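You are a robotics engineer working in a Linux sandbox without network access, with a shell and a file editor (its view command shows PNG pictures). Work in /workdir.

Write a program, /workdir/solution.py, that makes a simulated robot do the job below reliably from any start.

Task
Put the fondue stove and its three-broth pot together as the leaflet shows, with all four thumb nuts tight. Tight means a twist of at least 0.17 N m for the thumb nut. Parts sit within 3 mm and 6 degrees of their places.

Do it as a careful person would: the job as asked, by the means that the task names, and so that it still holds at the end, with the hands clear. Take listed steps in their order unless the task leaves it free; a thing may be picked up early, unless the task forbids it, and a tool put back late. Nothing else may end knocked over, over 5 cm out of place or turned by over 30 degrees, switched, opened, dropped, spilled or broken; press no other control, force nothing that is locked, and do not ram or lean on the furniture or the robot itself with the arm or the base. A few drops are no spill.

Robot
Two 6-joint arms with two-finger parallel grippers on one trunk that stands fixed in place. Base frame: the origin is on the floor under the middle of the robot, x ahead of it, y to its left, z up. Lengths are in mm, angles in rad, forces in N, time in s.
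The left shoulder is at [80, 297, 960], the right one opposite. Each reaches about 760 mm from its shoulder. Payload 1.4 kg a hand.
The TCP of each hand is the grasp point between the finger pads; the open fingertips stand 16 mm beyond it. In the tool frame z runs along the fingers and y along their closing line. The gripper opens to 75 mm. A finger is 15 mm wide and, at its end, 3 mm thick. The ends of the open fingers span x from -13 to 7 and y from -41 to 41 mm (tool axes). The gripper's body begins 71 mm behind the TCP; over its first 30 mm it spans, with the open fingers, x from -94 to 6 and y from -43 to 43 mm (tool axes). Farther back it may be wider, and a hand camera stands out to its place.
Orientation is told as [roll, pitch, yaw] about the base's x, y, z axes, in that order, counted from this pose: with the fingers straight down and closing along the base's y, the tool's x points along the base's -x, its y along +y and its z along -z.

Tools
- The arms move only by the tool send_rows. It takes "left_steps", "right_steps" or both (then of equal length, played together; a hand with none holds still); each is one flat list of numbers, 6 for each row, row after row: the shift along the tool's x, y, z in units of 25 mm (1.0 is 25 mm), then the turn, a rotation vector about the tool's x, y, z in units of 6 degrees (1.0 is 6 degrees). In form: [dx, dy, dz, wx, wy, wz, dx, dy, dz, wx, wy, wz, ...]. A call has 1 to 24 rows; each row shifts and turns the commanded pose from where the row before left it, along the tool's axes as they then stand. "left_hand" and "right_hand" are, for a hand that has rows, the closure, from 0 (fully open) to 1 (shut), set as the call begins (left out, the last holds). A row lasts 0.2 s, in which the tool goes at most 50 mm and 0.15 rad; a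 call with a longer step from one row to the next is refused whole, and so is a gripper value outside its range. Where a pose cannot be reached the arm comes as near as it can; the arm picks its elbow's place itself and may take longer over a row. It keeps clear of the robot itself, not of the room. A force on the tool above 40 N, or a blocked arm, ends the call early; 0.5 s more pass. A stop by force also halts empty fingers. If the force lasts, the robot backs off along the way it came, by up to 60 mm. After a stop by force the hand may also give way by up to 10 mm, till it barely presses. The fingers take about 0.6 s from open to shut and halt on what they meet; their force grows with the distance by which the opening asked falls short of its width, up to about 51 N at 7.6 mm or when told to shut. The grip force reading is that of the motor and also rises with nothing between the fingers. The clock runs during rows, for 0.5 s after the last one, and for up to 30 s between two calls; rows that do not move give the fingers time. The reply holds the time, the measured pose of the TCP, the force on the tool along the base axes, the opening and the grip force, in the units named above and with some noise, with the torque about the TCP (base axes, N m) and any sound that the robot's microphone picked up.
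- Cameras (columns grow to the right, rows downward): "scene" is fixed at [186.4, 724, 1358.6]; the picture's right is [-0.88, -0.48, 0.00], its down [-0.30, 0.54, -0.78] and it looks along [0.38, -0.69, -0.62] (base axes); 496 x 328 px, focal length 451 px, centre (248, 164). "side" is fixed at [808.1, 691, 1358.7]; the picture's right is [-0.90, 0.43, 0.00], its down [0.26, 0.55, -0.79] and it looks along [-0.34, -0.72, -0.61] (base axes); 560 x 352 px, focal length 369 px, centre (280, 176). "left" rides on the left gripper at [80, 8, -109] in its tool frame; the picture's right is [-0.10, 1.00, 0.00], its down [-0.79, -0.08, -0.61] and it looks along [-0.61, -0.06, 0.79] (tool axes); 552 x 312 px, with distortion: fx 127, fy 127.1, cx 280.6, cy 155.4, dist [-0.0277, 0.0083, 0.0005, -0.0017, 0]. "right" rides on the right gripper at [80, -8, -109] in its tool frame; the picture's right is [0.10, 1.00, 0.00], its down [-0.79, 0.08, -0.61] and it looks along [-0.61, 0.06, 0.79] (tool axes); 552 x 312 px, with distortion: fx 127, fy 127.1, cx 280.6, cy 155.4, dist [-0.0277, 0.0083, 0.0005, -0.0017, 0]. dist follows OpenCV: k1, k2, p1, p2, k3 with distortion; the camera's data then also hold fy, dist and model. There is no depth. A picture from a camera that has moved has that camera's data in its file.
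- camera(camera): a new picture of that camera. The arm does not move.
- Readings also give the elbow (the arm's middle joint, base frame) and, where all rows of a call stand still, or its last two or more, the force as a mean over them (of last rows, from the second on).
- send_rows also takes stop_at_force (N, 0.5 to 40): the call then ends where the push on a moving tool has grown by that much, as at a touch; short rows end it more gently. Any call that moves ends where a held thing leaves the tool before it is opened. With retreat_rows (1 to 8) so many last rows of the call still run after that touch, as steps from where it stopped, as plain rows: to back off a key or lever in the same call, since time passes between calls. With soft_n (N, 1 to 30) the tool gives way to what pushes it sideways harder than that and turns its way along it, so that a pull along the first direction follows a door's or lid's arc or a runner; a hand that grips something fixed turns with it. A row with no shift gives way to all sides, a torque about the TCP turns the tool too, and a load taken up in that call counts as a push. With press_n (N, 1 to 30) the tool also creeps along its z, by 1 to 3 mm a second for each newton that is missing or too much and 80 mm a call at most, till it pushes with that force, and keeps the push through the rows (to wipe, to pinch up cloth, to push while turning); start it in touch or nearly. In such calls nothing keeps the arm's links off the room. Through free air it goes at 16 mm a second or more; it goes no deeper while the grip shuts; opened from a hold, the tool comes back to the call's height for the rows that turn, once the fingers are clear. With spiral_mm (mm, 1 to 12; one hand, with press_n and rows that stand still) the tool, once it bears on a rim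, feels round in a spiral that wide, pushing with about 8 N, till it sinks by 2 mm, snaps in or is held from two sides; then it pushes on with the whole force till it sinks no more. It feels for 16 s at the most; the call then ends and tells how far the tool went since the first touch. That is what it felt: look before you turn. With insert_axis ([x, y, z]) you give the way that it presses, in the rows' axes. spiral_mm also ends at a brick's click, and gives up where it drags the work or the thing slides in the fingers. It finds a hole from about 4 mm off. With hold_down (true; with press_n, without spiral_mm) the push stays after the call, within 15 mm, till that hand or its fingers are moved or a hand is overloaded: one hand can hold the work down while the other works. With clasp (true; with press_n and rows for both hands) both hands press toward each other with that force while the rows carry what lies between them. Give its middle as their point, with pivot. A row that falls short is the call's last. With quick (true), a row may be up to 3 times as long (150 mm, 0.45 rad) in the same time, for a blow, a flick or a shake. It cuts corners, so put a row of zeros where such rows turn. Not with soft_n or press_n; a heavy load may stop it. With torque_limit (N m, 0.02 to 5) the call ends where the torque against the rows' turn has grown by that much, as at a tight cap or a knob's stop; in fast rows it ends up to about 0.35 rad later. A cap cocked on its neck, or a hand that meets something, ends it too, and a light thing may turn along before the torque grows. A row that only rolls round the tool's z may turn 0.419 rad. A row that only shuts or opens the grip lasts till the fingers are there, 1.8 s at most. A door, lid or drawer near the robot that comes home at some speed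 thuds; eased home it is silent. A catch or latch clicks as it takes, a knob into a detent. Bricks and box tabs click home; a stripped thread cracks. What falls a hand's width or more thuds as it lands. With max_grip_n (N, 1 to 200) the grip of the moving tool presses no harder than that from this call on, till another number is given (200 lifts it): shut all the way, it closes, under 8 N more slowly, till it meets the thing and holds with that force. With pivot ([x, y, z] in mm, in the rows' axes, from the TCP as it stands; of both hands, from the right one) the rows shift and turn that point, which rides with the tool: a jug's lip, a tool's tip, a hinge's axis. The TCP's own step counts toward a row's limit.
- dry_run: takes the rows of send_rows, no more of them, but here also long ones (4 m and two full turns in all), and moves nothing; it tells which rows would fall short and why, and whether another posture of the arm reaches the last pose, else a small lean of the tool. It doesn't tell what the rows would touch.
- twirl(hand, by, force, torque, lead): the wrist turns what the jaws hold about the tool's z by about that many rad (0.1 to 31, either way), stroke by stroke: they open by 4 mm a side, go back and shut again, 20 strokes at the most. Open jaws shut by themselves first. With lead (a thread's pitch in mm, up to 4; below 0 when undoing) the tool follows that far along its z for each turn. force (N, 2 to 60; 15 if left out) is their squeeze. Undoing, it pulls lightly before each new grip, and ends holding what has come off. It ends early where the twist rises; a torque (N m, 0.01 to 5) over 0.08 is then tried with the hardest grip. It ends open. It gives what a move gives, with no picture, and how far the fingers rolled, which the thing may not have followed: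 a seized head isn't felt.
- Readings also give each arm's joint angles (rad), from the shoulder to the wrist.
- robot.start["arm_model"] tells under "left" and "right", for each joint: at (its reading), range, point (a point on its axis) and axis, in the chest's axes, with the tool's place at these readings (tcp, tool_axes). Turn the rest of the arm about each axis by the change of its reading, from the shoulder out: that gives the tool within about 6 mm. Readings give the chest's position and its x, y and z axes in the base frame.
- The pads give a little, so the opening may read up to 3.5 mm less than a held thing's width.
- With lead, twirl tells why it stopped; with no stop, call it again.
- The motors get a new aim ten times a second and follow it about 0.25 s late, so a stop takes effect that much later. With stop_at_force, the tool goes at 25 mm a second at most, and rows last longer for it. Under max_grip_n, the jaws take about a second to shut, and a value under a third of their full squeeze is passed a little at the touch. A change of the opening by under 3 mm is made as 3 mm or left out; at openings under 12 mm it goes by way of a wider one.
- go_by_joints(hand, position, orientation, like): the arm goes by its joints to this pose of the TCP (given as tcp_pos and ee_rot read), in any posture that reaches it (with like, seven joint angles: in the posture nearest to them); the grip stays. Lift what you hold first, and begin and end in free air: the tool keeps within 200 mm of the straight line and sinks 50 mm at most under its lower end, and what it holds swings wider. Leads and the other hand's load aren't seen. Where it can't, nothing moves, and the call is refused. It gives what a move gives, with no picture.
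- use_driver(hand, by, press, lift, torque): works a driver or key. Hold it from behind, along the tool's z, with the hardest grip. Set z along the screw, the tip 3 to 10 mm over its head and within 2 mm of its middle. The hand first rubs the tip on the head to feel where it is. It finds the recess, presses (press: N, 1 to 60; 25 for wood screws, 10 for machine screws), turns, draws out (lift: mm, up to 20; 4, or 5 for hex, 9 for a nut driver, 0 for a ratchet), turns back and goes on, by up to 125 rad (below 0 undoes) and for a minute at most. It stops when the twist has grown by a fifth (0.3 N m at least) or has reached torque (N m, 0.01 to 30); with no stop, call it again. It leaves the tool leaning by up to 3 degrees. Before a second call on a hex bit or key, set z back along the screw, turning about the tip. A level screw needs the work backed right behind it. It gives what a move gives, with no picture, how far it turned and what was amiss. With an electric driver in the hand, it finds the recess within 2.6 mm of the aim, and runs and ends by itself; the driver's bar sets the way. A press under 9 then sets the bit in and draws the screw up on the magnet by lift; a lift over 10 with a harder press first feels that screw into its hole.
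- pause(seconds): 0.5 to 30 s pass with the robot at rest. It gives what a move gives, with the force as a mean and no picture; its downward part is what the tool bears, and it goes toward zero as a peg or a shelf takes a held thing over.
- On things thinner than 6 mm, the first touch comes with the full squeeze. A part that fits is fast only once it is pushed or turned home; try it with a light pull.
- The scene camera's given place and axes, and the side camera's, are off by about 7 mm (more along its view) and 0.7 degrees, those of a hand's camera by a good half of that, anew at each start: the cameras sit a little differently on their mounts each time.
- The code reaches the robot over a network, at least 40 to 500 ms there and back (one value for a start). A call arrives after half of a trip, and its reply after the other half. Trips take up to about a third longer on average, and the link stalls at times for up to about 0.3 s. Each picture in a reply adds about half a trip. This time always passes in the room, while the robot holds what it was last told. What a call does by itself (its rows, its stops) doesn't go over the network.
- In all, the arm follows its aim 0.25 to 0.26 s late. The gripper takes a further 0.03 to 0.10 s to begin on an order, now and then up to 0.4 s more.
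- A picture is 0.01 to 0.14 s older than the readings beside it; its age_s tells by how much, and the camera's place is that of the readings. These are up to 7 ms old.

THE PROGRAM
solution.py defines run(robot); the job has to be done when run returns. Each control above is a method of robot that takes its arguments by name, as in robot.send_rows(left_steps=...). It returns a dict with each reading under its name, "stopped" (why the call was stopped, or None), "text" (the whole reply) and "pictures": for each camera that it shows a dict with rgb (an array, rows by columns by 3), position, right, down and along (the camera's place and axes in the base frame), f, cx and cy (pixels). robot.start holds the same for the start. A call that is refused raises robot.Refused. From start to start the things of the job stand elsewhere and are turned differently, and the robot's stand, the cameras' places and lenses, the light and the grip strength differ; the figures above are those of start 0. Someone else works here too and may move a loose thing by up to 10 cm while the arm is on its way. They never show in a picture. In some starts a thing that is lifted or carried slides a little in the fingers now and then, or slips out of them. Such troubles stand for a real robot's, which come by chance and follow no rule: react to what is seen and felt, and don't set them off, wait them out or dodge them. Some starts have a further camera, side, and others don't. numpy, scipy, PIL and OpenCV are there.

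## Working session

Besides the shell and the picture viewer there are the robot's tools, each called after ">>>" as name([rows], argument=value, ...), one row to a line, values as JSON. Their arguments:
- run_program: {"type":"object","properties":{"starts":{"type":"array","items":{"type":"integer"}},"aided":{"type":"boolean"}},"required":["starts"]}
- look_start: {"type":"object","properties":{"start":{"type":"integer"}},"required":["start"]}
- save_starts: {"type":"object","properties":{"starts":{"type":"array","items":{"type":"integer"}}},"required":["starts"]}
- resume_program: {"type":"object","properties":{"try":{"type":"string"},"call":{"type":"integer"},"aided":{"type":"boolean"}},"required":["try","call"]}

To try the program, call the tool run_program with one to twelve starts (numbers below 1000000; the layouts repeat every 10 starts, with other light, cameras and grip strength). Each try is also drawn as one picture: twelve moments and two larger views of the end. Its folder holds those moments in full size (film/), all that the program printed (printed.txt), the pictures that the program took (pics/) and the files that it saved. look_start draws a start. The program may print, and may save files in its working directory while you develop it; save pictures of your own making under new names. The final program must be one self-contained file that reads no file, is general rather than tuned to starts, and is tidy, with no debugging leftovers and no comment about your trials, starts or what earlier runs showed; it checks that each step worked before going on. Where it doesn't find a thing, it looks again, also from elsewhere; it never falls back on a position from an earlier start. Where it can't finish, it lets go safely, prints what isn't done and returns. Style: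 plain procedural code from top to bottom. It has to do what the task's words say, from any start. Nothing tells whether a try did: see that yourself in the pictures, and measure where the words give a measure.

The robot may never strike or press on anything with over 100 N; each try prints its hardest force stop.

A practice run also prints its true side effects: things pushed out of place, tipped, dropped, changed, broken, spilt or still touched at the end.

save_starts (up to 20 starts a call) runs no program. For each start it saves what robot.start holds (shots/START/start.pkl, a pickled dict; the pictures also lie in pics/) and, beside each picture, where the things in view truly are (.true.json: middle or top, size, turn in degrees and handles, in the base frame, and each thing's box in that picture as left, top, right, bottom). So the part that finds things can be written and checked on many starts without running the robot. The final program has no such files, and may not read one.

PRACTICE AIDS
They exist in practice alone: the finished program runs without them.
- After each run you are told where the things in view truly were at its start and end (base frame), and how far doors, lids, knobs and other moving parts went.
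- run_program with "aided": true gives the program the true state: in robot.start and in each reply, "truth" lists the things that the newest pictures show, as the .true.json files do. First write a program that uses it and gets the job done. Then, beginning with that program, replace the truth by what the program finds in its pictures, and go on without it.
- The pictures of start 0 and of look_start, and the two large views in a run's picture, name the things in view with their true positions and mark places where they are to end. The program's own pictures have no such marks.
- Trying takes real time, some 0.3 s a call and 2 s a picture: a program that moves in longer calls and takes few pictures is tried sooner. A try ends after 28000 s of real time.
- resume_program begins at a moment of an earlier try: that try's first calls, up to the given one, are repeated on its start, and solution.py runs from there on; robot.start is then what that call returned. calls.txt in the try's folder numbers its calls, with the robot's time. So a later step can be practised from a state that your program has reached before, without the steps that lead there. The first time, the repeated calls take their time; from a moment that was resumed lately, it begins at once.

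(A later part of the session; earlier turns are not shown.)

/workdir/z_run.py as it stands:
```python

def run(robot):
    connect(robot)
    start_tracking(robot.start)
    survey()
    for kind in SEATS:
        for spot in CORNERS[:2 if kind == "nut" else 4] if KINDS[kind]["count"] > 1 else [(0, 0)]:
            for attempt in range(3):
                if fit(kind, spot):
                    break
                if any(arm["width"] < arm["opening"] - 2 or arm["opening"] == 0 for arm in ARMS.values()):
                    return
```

```bash
cd /workdir && ls && wc -l src/*.py z_run.py devlog.py solution.py; cat mk.sh
```

```text
dev.py
dev_shapes0.py
devba.py
devlog.py
e1.py
e2.py
e3.py
e4.py
e5.py
exp_lib.py
kin.py
leaf.py
mk.sh
mont.py
pics
runs
shots
show.py
solution.py
src
start0
t1.py
t10.py
t11.py
t12.py
t13.py
t14.py
t2.py
t3.py
t4.py
t5.py
t6.py
t7.py
t8.py
t9.py
txt.py
up.py
v
z_run.py
   104 src/a_math.py
    43 src/b0_solids.py
    40 src/b1_shapes.py
    51 src/b2_kinds.py
   206 src/c_see.py
   175 src/d_arm.py
   192 src/e_track.py
   132 src/f_find.py
   204 src/g_plan.py
    86 src/h_survey.py
   208 src/i_work.py
    12 z_run.py
    31 devlog.py
  1484 solution.py
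  2968 total
cd /workdir; cat src/*.py ${1:-z_run.py} devlog.py > solution.py; python -m pyflakes solution.py 2>/dev/null | grep -v redefinition | head; python -c "import solution"
```

```bash
cd /workdir && cat src/a_math.py src/b0_solids.py src/b1_shapes.py src/b2_kinds.py
```

```text
import cv2
import numpy as np
from scipy import ndimage
from scipy.spatial import ConvexHull, cKDTree
from scipy.spatial.transform import Rotation

# ---------------------------------------------------------------- frames

DEG = np.pi / 180
UP = np.array([0.0, 0.0, 1.0])
TABLE = 740.0
FINGERS_DOWN = np.diag([-1.0, 1.0, -1.0])


def rot(vector):
    vector = np.array(vector, float)
    return Rotation.from_rotvec(vector.reshape(-1, 3)).as_matrix().reshape(vector.shape + (3,))


def rotvec(matrix):
    return Rotation.from_matrix(matrix[..., :3, :3]).as_rotvec()


def frame(position=(0, 0, 0), axes=np.eye(3)):
    position = np.asarray(position, float)
    pose = np.zeros(np.broadcast_shapes(position.shape[:-1], axes.shape[:-2]) + (4, 4))
    pose[..., :3, :3], pose[..., :3, 3], pose[..., 3, 3] = axes, position, 1
    return pose


def squared(axes):
    u, _, vt = np.linalg.svd(np.column_stack(axes))
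    return u @ vt


def upright(x, y, z, yaw=0.0):
    return frame((x, y, z), rot(UP * yaw))


def inv(pose):
    return np.linalg.inv(pose)


def apply(pose, points):
    return np.asarray(points, float) @ pose[:3, :3].T + pose[:3, 3]


def nudged(pose, step):
    """The pose shifted by step[:3] and turned about its own origin by step[3:], in base axes."""
    return frame(pose[..., :3, 3] + step[..., :3], rot(step[..., 3:]) @ pose[..., :3, :3])


def gap(pose, other):
    """The step that nudges other onto pose."""
    turn = pose[..., :3, :3] @ np.swapaxes(other[..., :3, :3], -1, -2)
    return np.concatenate([pose[..., :3, 3] - other[..., :3, 3], rotvec(turn)], -1)


def shifted(pose, shift):
    return frame(pose[..., :3, 3] + shift, pose[..., :3, :3])


def skew(vector):
    return np.cross(np.eye(3), vector)


def adjoint(pose):
    """Takes a small shift and turn in a pose's own axes to the same motion about the base frame's origin."""
    axes = pose[:3, :3]
    return np.block([[axes, skew(pose[:3, 3]) @ axes], [np.zeros((3, 3)), axes]])


def yaw_of(pose):
    return np.arctan2(pose[1, 0] - pose[0, 1], pose[0, 0] + pose[1, 1])


def lean_of(pose):
    return np.arccos(np.clip(pose[2, 2], -1, 1))


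def wrap(angle, period=2 * np.pi):
    return (angle + period / 2) % period - period / 2


def norm(vectors):
    return np.linalg.norm(vectors, axis=-1)


def unit(vectors):
    return vectors / np.maximum(norm(vectors), 1e-9)[..., None]


def heading(angle):
    return np.stack([np.cos(angle), np.sin(angle), np.zeros_like(angle, float)], -1)


def bearing(vectors):
    return np.arctan2(vectors[..., 1], vectors[..., 0])


def aimed(course, tilt):
    """The tool's axes with the jaws closing level and the fingers leaning by tilt toward the course."""
    course, tilt = np.broadcast_arrays(course, tilt)
    return rot(np.multiply.outer(course, UP)) @ rot(np.multiply.outer(tilt, [0, -1, 0])) @ FINGERS_DOWN

# ---------------------------------------------------------------- shapes
# A look has a colour, on a table of brightness 160, and spreads of log brightness and of two hues.

LOOKS = {"unknown": None, "blind": None, "mirror": None, "rod": None,
         "table": ((160, 160, 157), (0.6, 0.06, 0.08)), "black": ((30, 30, 31), (0.5, 0.12, 0.12)),
         "finger": ((40, 40, 40), (0.5, 0.12, 0.12)), "slate": ((82, 85, 90), (0.4, 0.06, 0.07)),
         "steel": ((108, 108, 115), (0.55, 0.05, 0.07)),
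         "dim": ((84, 84, 91), (0.55, 0.05, 0.07)), "blue": ((42, 72, 118), (0.6, 0.25, 0.35)),
         "paste": ((65, 140, 205), (0.5, 0.2, 0.25)), "brass": ((108, 85, 37), (0.6, 0.12, 0.22)),
         "wood": ((108, 81, 57), (0.5, 0.1, 0.14)), "hole": ((45, 32, 18), (0.9, 0.3, 0.4)),
         "red": ((100, 47, 45), (0.5, 0.35, 0.2)), "cream": ((120, 114, 99), (0.5, 0.07, 0.08))}
LOOK = {name: k for k, name in enumerate(LOOKS)}
VAGUE = np.array([look is None for look in LOOKS.values()])
COLOURS, SPREADS = np.array([look or ((0, 0, 0), (1, 1, 1)) for look in LOOKS.values()]).swapaxes(0, 1)


def lathe(profile, looks, at=(0, 0)):
    """A turned solid: its profile of (radius, height) runs outward below and upward outside."""
    profile = np.array(profile, float)
    low, high = profile[:, 1].min(), profile[:, 1].max()
    at = np.array([at[0], at[1], 0.0])
    circles = profile[:-1] if np.all(profile[0] == profile[-1]) else profile
    return {"profile": profile, "at": at, "circles": circles[circles[:, 0] > 0],
            "looks": np.array([LOOK[name] for name in looks]),
            "middle": at + UP * (low + high) / 2, "reach": np.hypot(profile[:, 0].max(), (high - low) / 2)}


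def block(corners, look):
    """A convex solid round its corners."""
    corners = np.array(corners, float)
    hull = ConvexHull(corners)
    edges = [corners[np.delete(face, j)] for k, face in enumerate(hull.simplices)
             for j, other in enumerate(hull.neighbors[k])
             if other > k and hull.equations[k, :3] @ hull.equations[other, :3] < 0.9999]
    middle = corners.mean(0)
    return {"planes": np.unique(hull.equations.round(6), axis=0), "edges": edges, "corners": corners,
            "looks": np.array([LOOK[look]]), "middle": middle, "reach": norm(corners - middle).max()}


def slab(middle, half, look, yaw=0.0):
    signs = np.array([(x, y, z) for x in (-1, 1) for y in (-1, 1) for z in (-1, 1)])
    return block(apply(upright(*middle, yaw), signs * half), look)


def mirrored(corners, side, look):
    return [block([(x, side * y, z) for x, y, z in corners], look)]


CORNERS = np.array([(67.0, 67.0), (67.0, -67.0), (-67.0, 67.0), (-67.0, -67.0)])
SHAPES = {
    "base": [slab((0, 0, 9), (87.5, 87.5, 9), "slate"), lathe([(48.5, 18.05), (0, 18.05)], ["mirror"])]
            + [lathe([(3, 18), (3, 119), (0, 119)], ["rod"] * 2, corner) for corner in CORNERS],
    "dish": [lathe([(0, 0), (47, 0), (47, 20), (44, 20), (44, 4), (34, 4), (34, 10.4), (30, 10.4), (30, 4), (0, 4)],
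                   ["mirror", "mirror", "steel", "dim", "dim", "dim", "steel", "dim", "dim"])],
    "cup": [lathe([(0, 0), (29, 0), (29, 28), (26, 28), (26, 4), (0, 4)], ["black"] * 5)],
    "tin": [lathe([(0, 0), (25, 0), (25, 38), (21, 38), (0, 38)], ["blue", "blue", "blue", "paste"])],
    "cover": [lathe([(26, 0), (29, 0), (29, 19), (14, 19), (14, 16), (26, 16), (26, 0)], ["brass"] * 6)],
    "snuffer": [lathe([(0, 0), (12, 0), (12, 6), (25, 6), (25, 8), (7.5, 8), (7.5, 22), (0, 22)],
                      ["dim"] * 3 + ["steel"] * 2 + ["black"] * 2)],
    "leg": [lathe([(4, 0), (11, 0), (11, 80), (4, 80), (4, 0)], ["wood"] * 3 + ["hole"])],
    "ring": [lathe([(57, 0), (75.5, 0), (75.5, 10), (57, 10), (57, 0)], ["black"] * 4)]
            + [lathe([(4, 0), (12.5, 0), (12.5, 10), (4, 10), (4, 0)], ["black"] * 4, corner) for corner in CORNERS]
            + [slab((*0.84 * corner, 5), (7, 7, 5), "black", bearing(corner)) for corner in CORNERS],
    "nut": [lathe([(3, 0), (12.5, 0), (12.5, 13), (3, 13), (3, 0)], ["brass"] * 3 + ["hole"])],
    "pot": [lathe([(0, 0), (55, 0), (55, 7), (70, 7), (70, 90), (67, 90), (67, 11), (0, 11)], ["red"] * 5 + ["cream"] * 2)]
           + [slab((side * 84, 0, 69), (16, 15, 5), "black") for side in (-1, 1)],
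    "divider": [lathe([(0, 76), (8.5, 76), (8.5, 96), (0, 96)], ["black"] * 3)]
               + [slab(33 * heading(turn) + 33 * UP, (33, 1, 33), "mirror", turn) for turn in np.radians([0, 120, 240])],
    "guard": [lathe([(64, 0), (72, 8), (47, 14), (47, 23), (43, 23), (43, 11), (64, 0)],
                    ["dim", "steel", "mirror", "steel", "mirror", "dim"])],
}
FINGER_TIP = [(7, 0, 16), (7, 2.3, 16), (-4, 0, 16), (-4, 2, 16), (-16, 0, 3.6), (-16, 2, 3.6)]
FINGER_WAIST = [(7, 0, -10.7), (7, 7.2, -10.7), (-25.3, 0, -10.7), (-25.3, 3, -10.7)]
FINGER_ROOT = [(7, 0, -48), (7, 22.7, -48), (-49, 0, -48), (-49, 10, -48)]
FINGER_MOUNT = [(x, y, z) for x in (9, -90) for y in (-2, 28) for z in (-46, -75)]
FINGER_HULL = FINGER_MOUNT + [(x, y, 22) for x in (12, -12) for y in (-5, 9)]
FINGERS = {side: mirrored(FINGER_TIP + FINGER_WAIST, side, "finger") + mirrored(FINGER_WAIST + FINGER_ROOT, side, "finger")
           + mirrored(FINGER_MOUNT, side, "blind") for side in (-1, 1)}
FINGER_BLINDS = {side: mirrored(FINGER_HULL, side, "blind") for side in (-1, 1)}
HAND = [slab((-43, 0, -80), (53, 50, 23), "blind"), slab((-43, 0, -150), (34, 34, 50), "blind")]
HAND_CAMERA = {side: [block(apply(frame((86.7, 8 * side, -117.7), rot((0, -0.66, 0))), slab((0, 0, 0), (15, 15, 15), "blind")["corners"]),
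                            "blind"), slab((40, 5 * side, -118), (50, 12, 9), "blind")] for side in (-1, 1)}

# foot: radius on the table; period: degrees after which it looks the same (0: round);
# sure, likely: the scores that count as a find in one picture and in several.
KINDS = {
    "base": dict(count=1, foot=87, period=90, sure=0.42, likely=0.3),
    "pot": dict(count=1, foot=63, period=180, sure=0.33, likely=0.22),
    "ring": dict(count=1, foot=75, period=90, sure=0.45, likely=0.35),
    "tin": dict(count=1, foot=25, period=0, sure=0.4, likely=0.3),
    "cover": dict(count=1, foot=29, period=0, sure=0.4, likely=0.3),
    "cup": dict(count=1, foot=29, period=0, sure=0.5, likely=0.35),
    "snuffer": dict(count=1, foot=25, period=0, sure=0.5, likely=0.3),
    "guard": dict(count=1, foot=72, period=0, sure=0.4, likely=0.22),
    "dish": dict(count=1, foot=45, period=0, sure=0.4, likely=0.24),
    "leg": dict(count=4, foot=11, period=0, sure=0.4, likely=0.27),
    "nut": dict(count=4, foot=12, period=0, sure=0.4, likely=0.3),
    "divider": dict(count=1, foot=20, period=120, sure=0.4, likely=0.28),
}
ROOM = (230, -640), (870, 540)

# width: what lies between the pads; opening: on the way there; low, top: the heights between which the pads hold;
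# wall: for a part that is held by its wall, that wall's radius.
GRIPS = {
    "base": dict(width=6, opening=30, low=55, top=85),
    "dish": dict(width=3, opening=17, low=8, top=20, wall=45.5),
    "cup": dict(width=58, opening=75, low=11, top=28),
    "tin": dict(width=50, opening=67, low=27, top=38),
    "cover": dict(width=58, opening=75, low=3, top=19),
    "snuffer": dict(width=15, opening=33, low=10, top=22),
    "leg": dict(width=22, opening=42, low=45, top=80),
    "ring": dict(width=18.5, opening=36, low=1.5, top=10, wall=66),
    "nut": dict(width=25, opening=42, low=1.5, top=13),
    "pot": dict(width=3, opening=22, low=58, top=90, wall=68.5),
    "divider": dict(width=17, opening=35, low=74, top=96),
    "guard": dict(width=4, opening=20, low=15, top=23, wall=45),
}

# The leaflet's steps in order. height: of the part's place above the table; entry: how far above
# that place it first meets its seat; yaw: its turn on the base, where that matters.
SEATS = {
    "dish": dict(on="base", height=12, entry=6),
    "cup": dict(on="dish", height=16, entry=6.5),
    "tin": dict(on="cup", height=20, entry=24),
    "cover": dict(on="tin", height=44, entry=14),
    "snuffer": dict(on="cover", height=57, entry=6),
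    "leg": dict(on="base", height=18, entry=101),
    "ring": dict(on="base", height=98, entry=21),
    "nut": dict(on="base", height=108, entry=11),
    "pot": dict(on="ring", height=101, entry=7, yaw=90 * DEG),
    "divider": dict(on="pot", height=112, entry=79),
    "guard": dict(on="pot", height=183, entry=8),
}
```

```bash
cd /workdir && cat src/c_see.py src/d_arm.py
```

```text
# ---------------------------------------------------------------- pictures


def make_view(picture):
    """A picture with its camera's data, and its colours as brightness and two hues."""
    rgb = np.asarray(picture["rgb"], np.float32)
    pose = frame(picture["position"], squared([picture["right"], picture["down"], picture["along"]]))
    soft = cv2.GaussianBlur(rgb, (0, 0), 2)
    plain = (soft.max(2) < 1.35 * soft.min(2)) & (soft.mean(2) > np.median(soft.mean(2))) & (soft.max(2) < 245)
    cast = np.median(soft[plain] / soft[plain].mean(1, keepdims=True), 0) if plain.sum() > 500 else np.ones(3)
    rgb = (rgb / cast).astype(np.float32)
    return {"pose": pose, "told": pose.copy(), "rgb": rgb, "tones": cv2.GaussianBlur(tones(rgb), (0, 0), 0.6),
            "focal": np.array([picture["f"], picture.get("fy", picture["f"])]),
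            "centre": np.array([picture["cx"], picture["cy"]]) - 0.5,
            "dist": np.array(picture.get("dist", np.zeros(5)), float),
            "size": np.array(rgb.shape[1::-1]), "blinds": []}


def tones(rgb):
    red, green, blue = np.moveaxis(np.asarray(rgb, np.float32), -1, 0)
    return np.stack([(red + green + blue) / 3, 1.2 * (red - green), 0.6 * (red + green) - 1.2 * blue], -1)


TONES = tones(COLOURS)


def distort(view, flat):
    k1, k2, p1, p2, k3 = view["dist"]
    x, y = flat[..., 0], flat[..., 1]
    r2 = np.minimum(x * x + y * y, 8.0)
    gain = 1 + r2 * (k1 + r2 * (k2 + r2 * k3))
    return np.stack([x * gain + 2 * p1 * x * y + p2 * (r2 + 2 * x * x),
                     y * gain + p1 * (r2 + 2 * y * y) + 2 * p2 * x * y], -1)


def project(view, points, pose=None):
    """The pixels of points; what lies behind the camera lands far outside the picture."""
    local = apply(inv(view["pose"] if pose is None else pose), points)
    pixels = distort(view, local[..., :2] / np.maximum(local[..., 2:], 1.0)) * view["focal"] + view["centre"]
    return np.where(local[..., 2:] > 5, pixels, -1e4)


def rays(view, pixels):
    seen = (np.asarray(pixels, float) - view["centre"]) / view["focal"]
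    flat = seen.copy()
    for _ in range(12):
        flat += 0.6 * (seen - distort(view, flat))
    return unit(np.concatenate([flat, np.ones_like(flat[..., :1])], -1)) @ view["pose"][:3, :3].T


def within(view, pixels, margin=2.0):
    return np.all((pixels >= margin) & (pixels <= view["size"] - 1 - margin), -1)


def sample(image, pixels):
    shape = pixels.shape[:-1]
    spots = [pixels[..., 1].ravel(), pixels[..., 0].ravel()]
    if image.ndim == 2:
        return ndimage.map_coordinates(image, spots, order=1, mode="nearest").reshape(shape)
    return np.stack([sample(image[..., k], pixels) for k in range(image.shape[2])], -1)


# ---------------------------------------------------------------- what a camera should see


def hit_lathe(solid, origin, directions):
    o = origin - solid["at"]
    r0, z0 = solid["profile"][:-1].T
    r1, z1 = solid["profile"][1:].T
    dx, dy, dz = directions.T[:, :, None]
    level = np.abs(z1 - z0) < 1e-6
    slope = (r1 - r0) / np.where(level, 1.0, z1 - z0)
    radius = r0 + slope * (o[2] - z0)
    a = dx * dx + dy * dy - (slope * dz) ** 2
    b = o[0] * dx + o[1] * dy - radius * slope * dz
    root = np.sqrt(b * b - a * (o[0] ** 2 + o[1] ** 2 - radius ** 2))
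    best = np.full(a.shape, np.inf)
    for t in ((-b - root) / a, (-b + root) / a):
        z = o[2] + t * dz
        best = np.where(~level & (t > 1) & (t < best) & ((z - z0) * (z - z1) <= 0), t, best)
    t = (z0 - o[2]) / dz
    r = np.hypot(o[0] + t * dx, o[1] + t * dy)
    best = np.where(level & (t > 1) & ((r - r0) * (r - r1) <= 0), t, best)
    return best.min(1), solid["looks"][best.argmin(1)]


def hit_block(solid, origin, directions):
    normals, offsets = solid["planes"][:, :3], solid["planes"][:, 3]
    closing = directions @ normals.T
    t = -(normals @ origin + offsets) / closing
    enter = np.where(closing < 0, t, -np.inf).max(1)
    leave = np.where(closing >= 0, t, np.inf).min(1)
    return np.where((enter < leave) & (enter > 1), enter, np.inf), np.full(len(t), solid["looks"][0])


def trace(things, origin, directions):
    """For each ray: how far it goes, the look of what it meets, and which thing that is (-1 for none)."""
    with np.errstate(all="ignore"):
        depth = np.where(directions[:, 2] < -1e-3, (TABLE - 0.3 - origin[2]) / directions[:, 2], np.inf)
        look = np.where(depth < 900, LOOK["table"], LOOK["unknown"])
        owner = np.full(len(directions), -1)
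        for k, thing in enumerate(things):
            o, d = apply(inv(thing["pose"]), origin), directions @ thing["pose"][:3, :3]
            for solid in thing["shape"]:
                towards = solid["middle"] - o
                near = np.flatnonzero(towards @ towards - np.maximum(d @ towards, 0) ** 2 < solid["reach"] ** 2)
                if len(near):
                    t, looks = (hit_lathe if "profile" in solid else hit_block)(solid, o, d[near])
                    first = t < depth[near]
                    near = near[first]
                    depth[near], look[near], owner[near] = t[first], looks[first], k
    return depth, look, owner


def outline(shape, eye, spacing):
    """Points, with their tangents, on all lines of a shape that may show as edges to an eye in its frame."""
    points, tangents = [], []

    def add_line(a, b):
        count = int(np.clip(round(norm(b - a) / spacing), 1, 40))
        points.append(a + np.outer((np.arange(count) + 0.5) / count, b - a))
        tangents.append(np.tile(unit(b - a), (count, 1)))

    for solid in shape:
        if "profile" not in solid:
            for a, b in solid["edges"]:
                add_line(a, b)
            continue
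        o = eye - solid["at"]
        for radius, z in solid["circles"]:
            count = int(np.clip(2 * np.pi * radius / spacing, 10, 100))
            angles = np.arange(count) * 2 * np.pi / count
            points.append(solid["at"] + radius * heading(angles) + UP * z)
            tangents.append(heading(angles + np.pi / 2))
        for (r0, z0), (r1, z1) in zip(solid["profile"][:-1], solid["profile"][1:]):
            if z1 - z0 > 1.5:
                cosine = (r0 + (r1 - r0) / (z1 - z0) * (o[2] - z0)) / max(np.hypot(o[0], o[1]), 1e-6)
                for side in (-1, 1) if abs(cosine) < 1 else ():
                    out = heading(np.arctan2(o[1], o[0]) + side * np.arccos(cosine))
                    add_line(solid["at"] + r0 * out + UP * z0, solid["at"] + r1 * out + UP * z1)
    return np.concatenate(points), np.concatenate(tangents)


def expected_edges(view, things, wanted, pixel_step=2.5):
    """The edges of the wanted things that the view should show, with the change of colour across each."""
    eye, axis = view["pose"][:3, 3], view["pose"][:3, 2]
    local, world, ahead, index = [], [], [], []
    for k in wanted:
        pose = things[k]["pose"]
        spacing = pixel_step * max((pose[:3, 3] - eye) @ axis, 70) / view["focal"][0]
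        points, tangents = outline(things[k]["shape"], apply(inv(pose), eye), spacing)
        local.append(points)
        world.append(apply(pose, points))
        ahead.append(tangents @ pose[:3, :3].T)
        index.append(np.full(len(points), k))
    local, world, ahead, index = map(np.concatenate, (local, world, ahead, index))
    pixels = project(view, world)
    keep = within(view, pixels, 4)
    local, world, ahead, index, pixels = (a[keep] for a in (local, world, ahead, index, pixels))
    along = unit(project(view, world + 0.01 * ahead) - pixels)
    across = unit(np.cross(world - eye, ahead))
    normals = np.stack([-along[:, 1], along[:, 0]], 1)
    scale = np.sum((project(view, world + 0.01 * across) - pixels) * normals, 1) / 0.01
    scale = np.where(np.abs(scale) < 1e-3, 1e-3, scale)
    offsets = np.array([-1.8, -0.01, 0.01, 1.8]) / scale[:, None]
    directions = unit((world - eye)[:, None] + offsets[..., None] * across[:, None])
    depth, look, owner = (a.reshape(-1, 4) for a in
                          trace(list(things) + view["blinds"], eye, directions.reshape(-1, 3)))
    behind = depth[:, 1:3] - norm(world - eye)[:, None]
    visible = (behind.min(1) > -3) & np.any((behind < 3) & (owner[:, 1:3] == index[:, None]), 1)
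    visible &= (look[:, 1] != look[:, 2]) & np.all(look != LOOK["blind"], 1)
    change = TONES[look[:, 2]] - TONES[look[:, 1]]
    vague = VAGUE[look[:, 1]] | VAGUE[look[:, 2]]
    visible &= vague | (norm(change) > 15)
    clear = (look[:, 0] == look[:, 1]) & (look[:, 2] == look[:, 3])
    edges = {"local": local, "world": world, "thing": index, "pixel": pixels, "normal": normals,
             "change": unit(change), "vague": vague, "looks": look[:, 1:3], "slope": across * scale[:, None],
             "outward": (owner[:, 1] == index) * 1.0 - (owner[:, 2] == index),
             "worth": np.where(clear, 1.0, 0.4) * np.where(vague, 0.5, 1.0)}
    return {key: value[visible] for key, value in edges.items()}


def edge_strength(view, edges, pixels, step=0.75):
    """How well the picture shows each expected edge at the given pixels (edges by trials by 2)."""
    normals = edges["normal"][:, None]
    low, high = sample(view["tones"], pixels - step * normals), sample(view["tones"], pixels + step * normals)
    change = (high - low) / (25 + (high[..., :1] + low[..., :1]).mean(1, keepdims=True) / 2)
    signed = np.sum(change * edges["change"][:, None], -1)
    return np.where(edges["vague"][:, None], 0.7 * norm(change), signed)


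def match_edges(view, edges, reach):
    """Looks across each expected edge for the real one; gives how many pixels off it is and how much that counts."""
    shifts = np.arange(-reach - 0.5, reach + 0.75, 0.5)
    normals = edges["normal"][:, None]
    along = normals[..., ::-1] * [1, -1]
    line = edges["pixel"][:, None] + shifts[:, None] * normals
    strength = sum(edge_strength(view, edges, line + k * along) for k in (-0.8, 0.8)) / 2
    left, middle, right = strength[:, :-2], strength[:, 1:-1], strength[:, 2:]
    peaks = np.where((middle >= left) & (middle > right), np.clip(middle, 0, None), 0)
    best = np.argmax(np.sqrt(peaks) * np.exp(-0.5 * (shifts[1:-1] / reach) ** 2 * 2), 1)
    rows = np.arange(len(best))
    a, b, c = left[rows, best], middle[rows, best], right[rows, best]
    shift = shifts[1:-1][best] + 0.25 * (a - c) / np.minimum(a - 2 * b + c, -1e-6)
    return np.clip(shift, -reach, reach), np.clip((peaks[rows, best] - 0.025) / 0.15, 0, 1) * edges["worth"]


# ---------------------------------------------------------------- arms

JOINTS = [0, 1, 3, 4, 5, 6]
LEVER = np.array([1, 1, 1, 200, 200, 200.0])
SIDES = {"left": 1, "right": -1}
WORLD = {}
ARMS = {}


def make_arm(start, name):
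    model = start["arm_model"][name]
    chest = frame(start["chest position"], squared(start["chest axes"]))
    points = apply(chest, model["point"])[JOINTS]
    axes = unit(np.array(model["axis"])[JOINTS] @ chest[:3, :3].T)
    twists = np.zeros((6, 4, 4))
    for twist, point, axis in zip(twists, points, axes):
        twist[:3, :3], twist[:3, 3] = skew(axis), np.cross(point, axis)
    at = np.array(model["at"])[JOINTS]
    return {"name": name, "points": points, "axes": axes, "joints": twists, "at": at,
            "range": np.array(model["range"])[JOINTS].T, "tool": chest @ frame(model["tcp"], squared(model["tool_axes"])),
            "angles": at.copy(), "opening": 75, "load": None, "errors": np.zeros(6), "play": np.eye(4),
            "aim": at.copy(), "way": np.zeros(6), "lag": np.outer([0, 1], [0.1, 0.3, 0.3, 0.8, 0.5, 0.6]) * DEG,
            "lag_cov": np.tile(np.diag([0.3, 0.4]) ** 2, (6, 1, 1)) * DEG ** 2}


def forward(arm, angles):
    """The TCP's pose and the joints' points and axes, for one set of joint angles or many."""
    pose, points, axes = np.eye(4) * np.ones(np.shape(angles)[:-1] + (1, 1)), [], []
    for k, twist in enumerate(arm["joints"]):
        points.append(pose[..., :3, :3] @ arm["points"][k] + pose[..., :3, 3])
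        axes.append(pose[..., :3, :3] @ arm["axes"][k])
        turn = (angles[..., k] - arm["at"][k])[..., None, None]
        pose = pose @ (np.eye(4) + np.sin(turn) * twist + (1 - np.cos(turn)) * twist @ twist)
    return pose @ arm["tool"], np.stack(points, -2), np.stack(axes, -2)


def inverse(arm, poses, guess=None, rounds=25):
    """The joint angles for TCP poses, and by how many mm they miss."""
    angles = np.ones(poses.shape[:-2] + (1,)) * (arm["at"] if guess is None else guess)
    if guess is None:
        turn = bearing(poses[..., :3, 3] - 240 * poses[..., :3, 2] - arm["points"][0])
        angles[..., 0] += wrap(turn - bearing(arm["points"][3] - arm["points"][0])) * arm["axes"][0, 2]
    for _ in range(rounds):
        pose, points, axes = forward(arm, angles)
        turn = np.cross(pose[..., :3, :3], poses[..., :3, :3], axis=-2).sum(-1) / 2
        miss = np.concatenate([poses[..., :3, 3] - pose[..., :3, 3], turn], -1) * LEVER
        if norm(miss).max() < 0.005:
            break
        slopes = np.concatenate([np.cross(axes, pose[..., None, :3, 3] - points), axes], -1) * LEVER
        step = np.linalg.solve(slopes @ np.swapaxes(slopes, -1, -2) + 30 * np.eye(6), slopes @ miss[..., None])[..., 0]
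        angles = np.clip(angles + step / np.maximum(1, np.abs(step).max(-1, keepdims=True) / 0.3), *arm["range"])
    return angles, norm(miss)


def tool(arm, angles=None):
    """Where the TCP truly is, as far as the pictures have told."""
    return forward(arm, (arm["angles"] if angles is None else angles) + arm["errors"])[0] @ arm["play"]


def solve(arm, poses, guess=None):
    """The joint readings at which the TCP truly has these poses, and by how many mm they miss."""
    angles, miss = inverse(arm, poses @ inv(arm["play"]), guess)
    return angles - arm["errors"], miss


def take_readings(reply):
    WORLD["reply"] = reply
    for name, arm in ARMS.items():
        axes = Rotation.from_euler("xyz", reply[name + "_ee_rot"]).as_matrix() @ FINGERS_DOWN
        arm["angles"] = inverse(arm, frame(reply[name + "_tcp_pos"], axes), np.array(reply[name + "_joint angles"])[JOINTS])[0]
        arm["width"] = reply[name + "_gripper_width"]


def rows_along(arm, track):
    """The rows that lead an arm along joint angles; each joint is told to run ahead by what its friction costs."""
    rows, pose = [], arm["told"]
    for angles in track:
        arm["way"] = np.clip(arm["way"] + (angles - arm["aim"]) / (0.04 * DEG), -1, 1)
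        arm["aim"] = angles
        ahead = forward(arm, angles + arm["lag"][0] + arm["lag"][1] * arm["way"])[0]
        step = inv(pose) @ ahead
        row = np.r_[step[:3, 3], rotvec(step)]
        row /= max(1, norm(row[:3]) / 49, norm(row[3:]) / 0.148)
        pose = pose @ frame(row[:3], rot(row[3:]))
        rows += [float(x) for x in np.r_[row[:3] / 25, row[3:] / (6 * DEG)]]
    arm["told"] = pose
    return rows


def learn_lag(arm, travel):
    """Refines, after a move in free air, each joint's sag under load and its friction's dead band."""
    lag = inverse(arm, arm["told"], arm["angles"])[0] - arm["angles"]
    for k, cov in enumerate(arm["lag_cov"]):
        cov[0, 0] += (0.03 * DEG) ** 2 + (0.004 * norm(travel)) ** 2
        cov[1, 1] += (0.01 * DEG) ** 2 + (0.002 * norm(travel)) ** 2
        if abs(travel[k]) > 0.15 * DEG and abs(lag[k]) < 5 * DEG:
            sense = np.array([1, arm["way"][k]])
            gain = cov @ sense / (sense @ cov @ sense + (0.15 * DEG) ** 2)
            arm["lag"][:, k] += gain * (lag[k] - sense @ arm["lag"][:, k])
            cov -= np.outer(gain, sense @ cov)
    arm["lag"][1] = np.maximum(arm["lag"][1], 0.03 * DEG)


def start_afresh(arm):
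    """After a stop the robot's commanded pose is the measured one."""
    arm["aim"], arm["way"], arm["told"] = arm["angles"], np.zeros(6), forward(arm, arm["angles"])[0]


def play(tracks, rest=1, opening=None, **options):
    """Leads arms along tracks of joint angles, with so many rows of rest after. Gives why it stopped, if it did."""
    count = max(len(track) for track in tracks.values()) + rest
    for first in range(0, count, 24):
        orders = dict(options)
        for name, track in tracks.items():
            numbers = np.minimum(np.arange(first, min(first + 24, count)), len(track) - 1)
            orders[name + "_steps"] = rows_along(ARMS[name], np.asarray(track)[numbers])
            if opening is not None:
                ARMS[name]["opening"] = opening
                orders[name + "_hand"] = float(np.clip(1 - opening / 75, 0, 1))
        reply = WORLD["robot"].send_rows(**orders)
        take_readings(reply)
        if reply["stopped"] or "out of reach" in reply["text"]:
            for name in tracks:
                start_afresh(ARMS[name])
            return reply["stopped"] or "out of reach"
    return None


def between(poses, pace):
    """Poses along straight lines through the given ones, at most pace mm apart; a turn counts at a lever."""
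    steps = []
    for start, end in zip(poses[:-1], poses[1:]):
        step = gap(end, start)
        count = int(max(norm(step[:3]), 280 * norm(step[3:])) / pace) + 1
        steps.append(nudged(start, np.outer(np.arange(1, count + 1) / count, step)))
    return np.concatenate(steps)


def track_through(arm, poses, pace):
    arm["aim"] = arm["angles"]
    return solve(arm, between([tool(arm)] + list(poses), pace), arm["aim"])[0]


def glide(goals, pace=30, free=True, **options):
    """Moves hands, each through its list of poses; free tells that they touch nothing."""
    before = {name: ARMS[name]["angles"] for name in goals}
    stopped = play({name: track_through(ARMS[name], poses, pace) for name, poses in goals.items()}, **options)
    for name in goals if free and not stopped else ():
        learn_lag(ARMS[name], ARMS[name]["angles"] - before[name])
    return stopped


def settle(arm, goal, slack, tries=4):
    """Brings the TCP to a pose in small steps, till it is within so many mm of it."""
    for _ in range(tries):
        if norm(gap(goal, tool(arm)) * [1, 1, 0.5, 60, 60, 60]) < slack:
            break
        glide({arm["name"]: [goal]}, pace=8)


def set_jaws(arm, opening, force=200):
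    arm["opening"] = opening
    take_readings(WORLD["robot"].send_rows(**{arm["name"] + "_steps": [0.0] * 6, arm["name"] + "_hand": 1 - opening / 75},
                                           max_grip_n=force))


def connect(robot):
    WORLD.clear()
    WORLD["robot"] = robot
    for name in SIDES:
        ARMS[name] = make_arm(robot.start, name)
    take_readings(robot.start)
    for arm in ARMS.values():
        start_afresh(arm)
```

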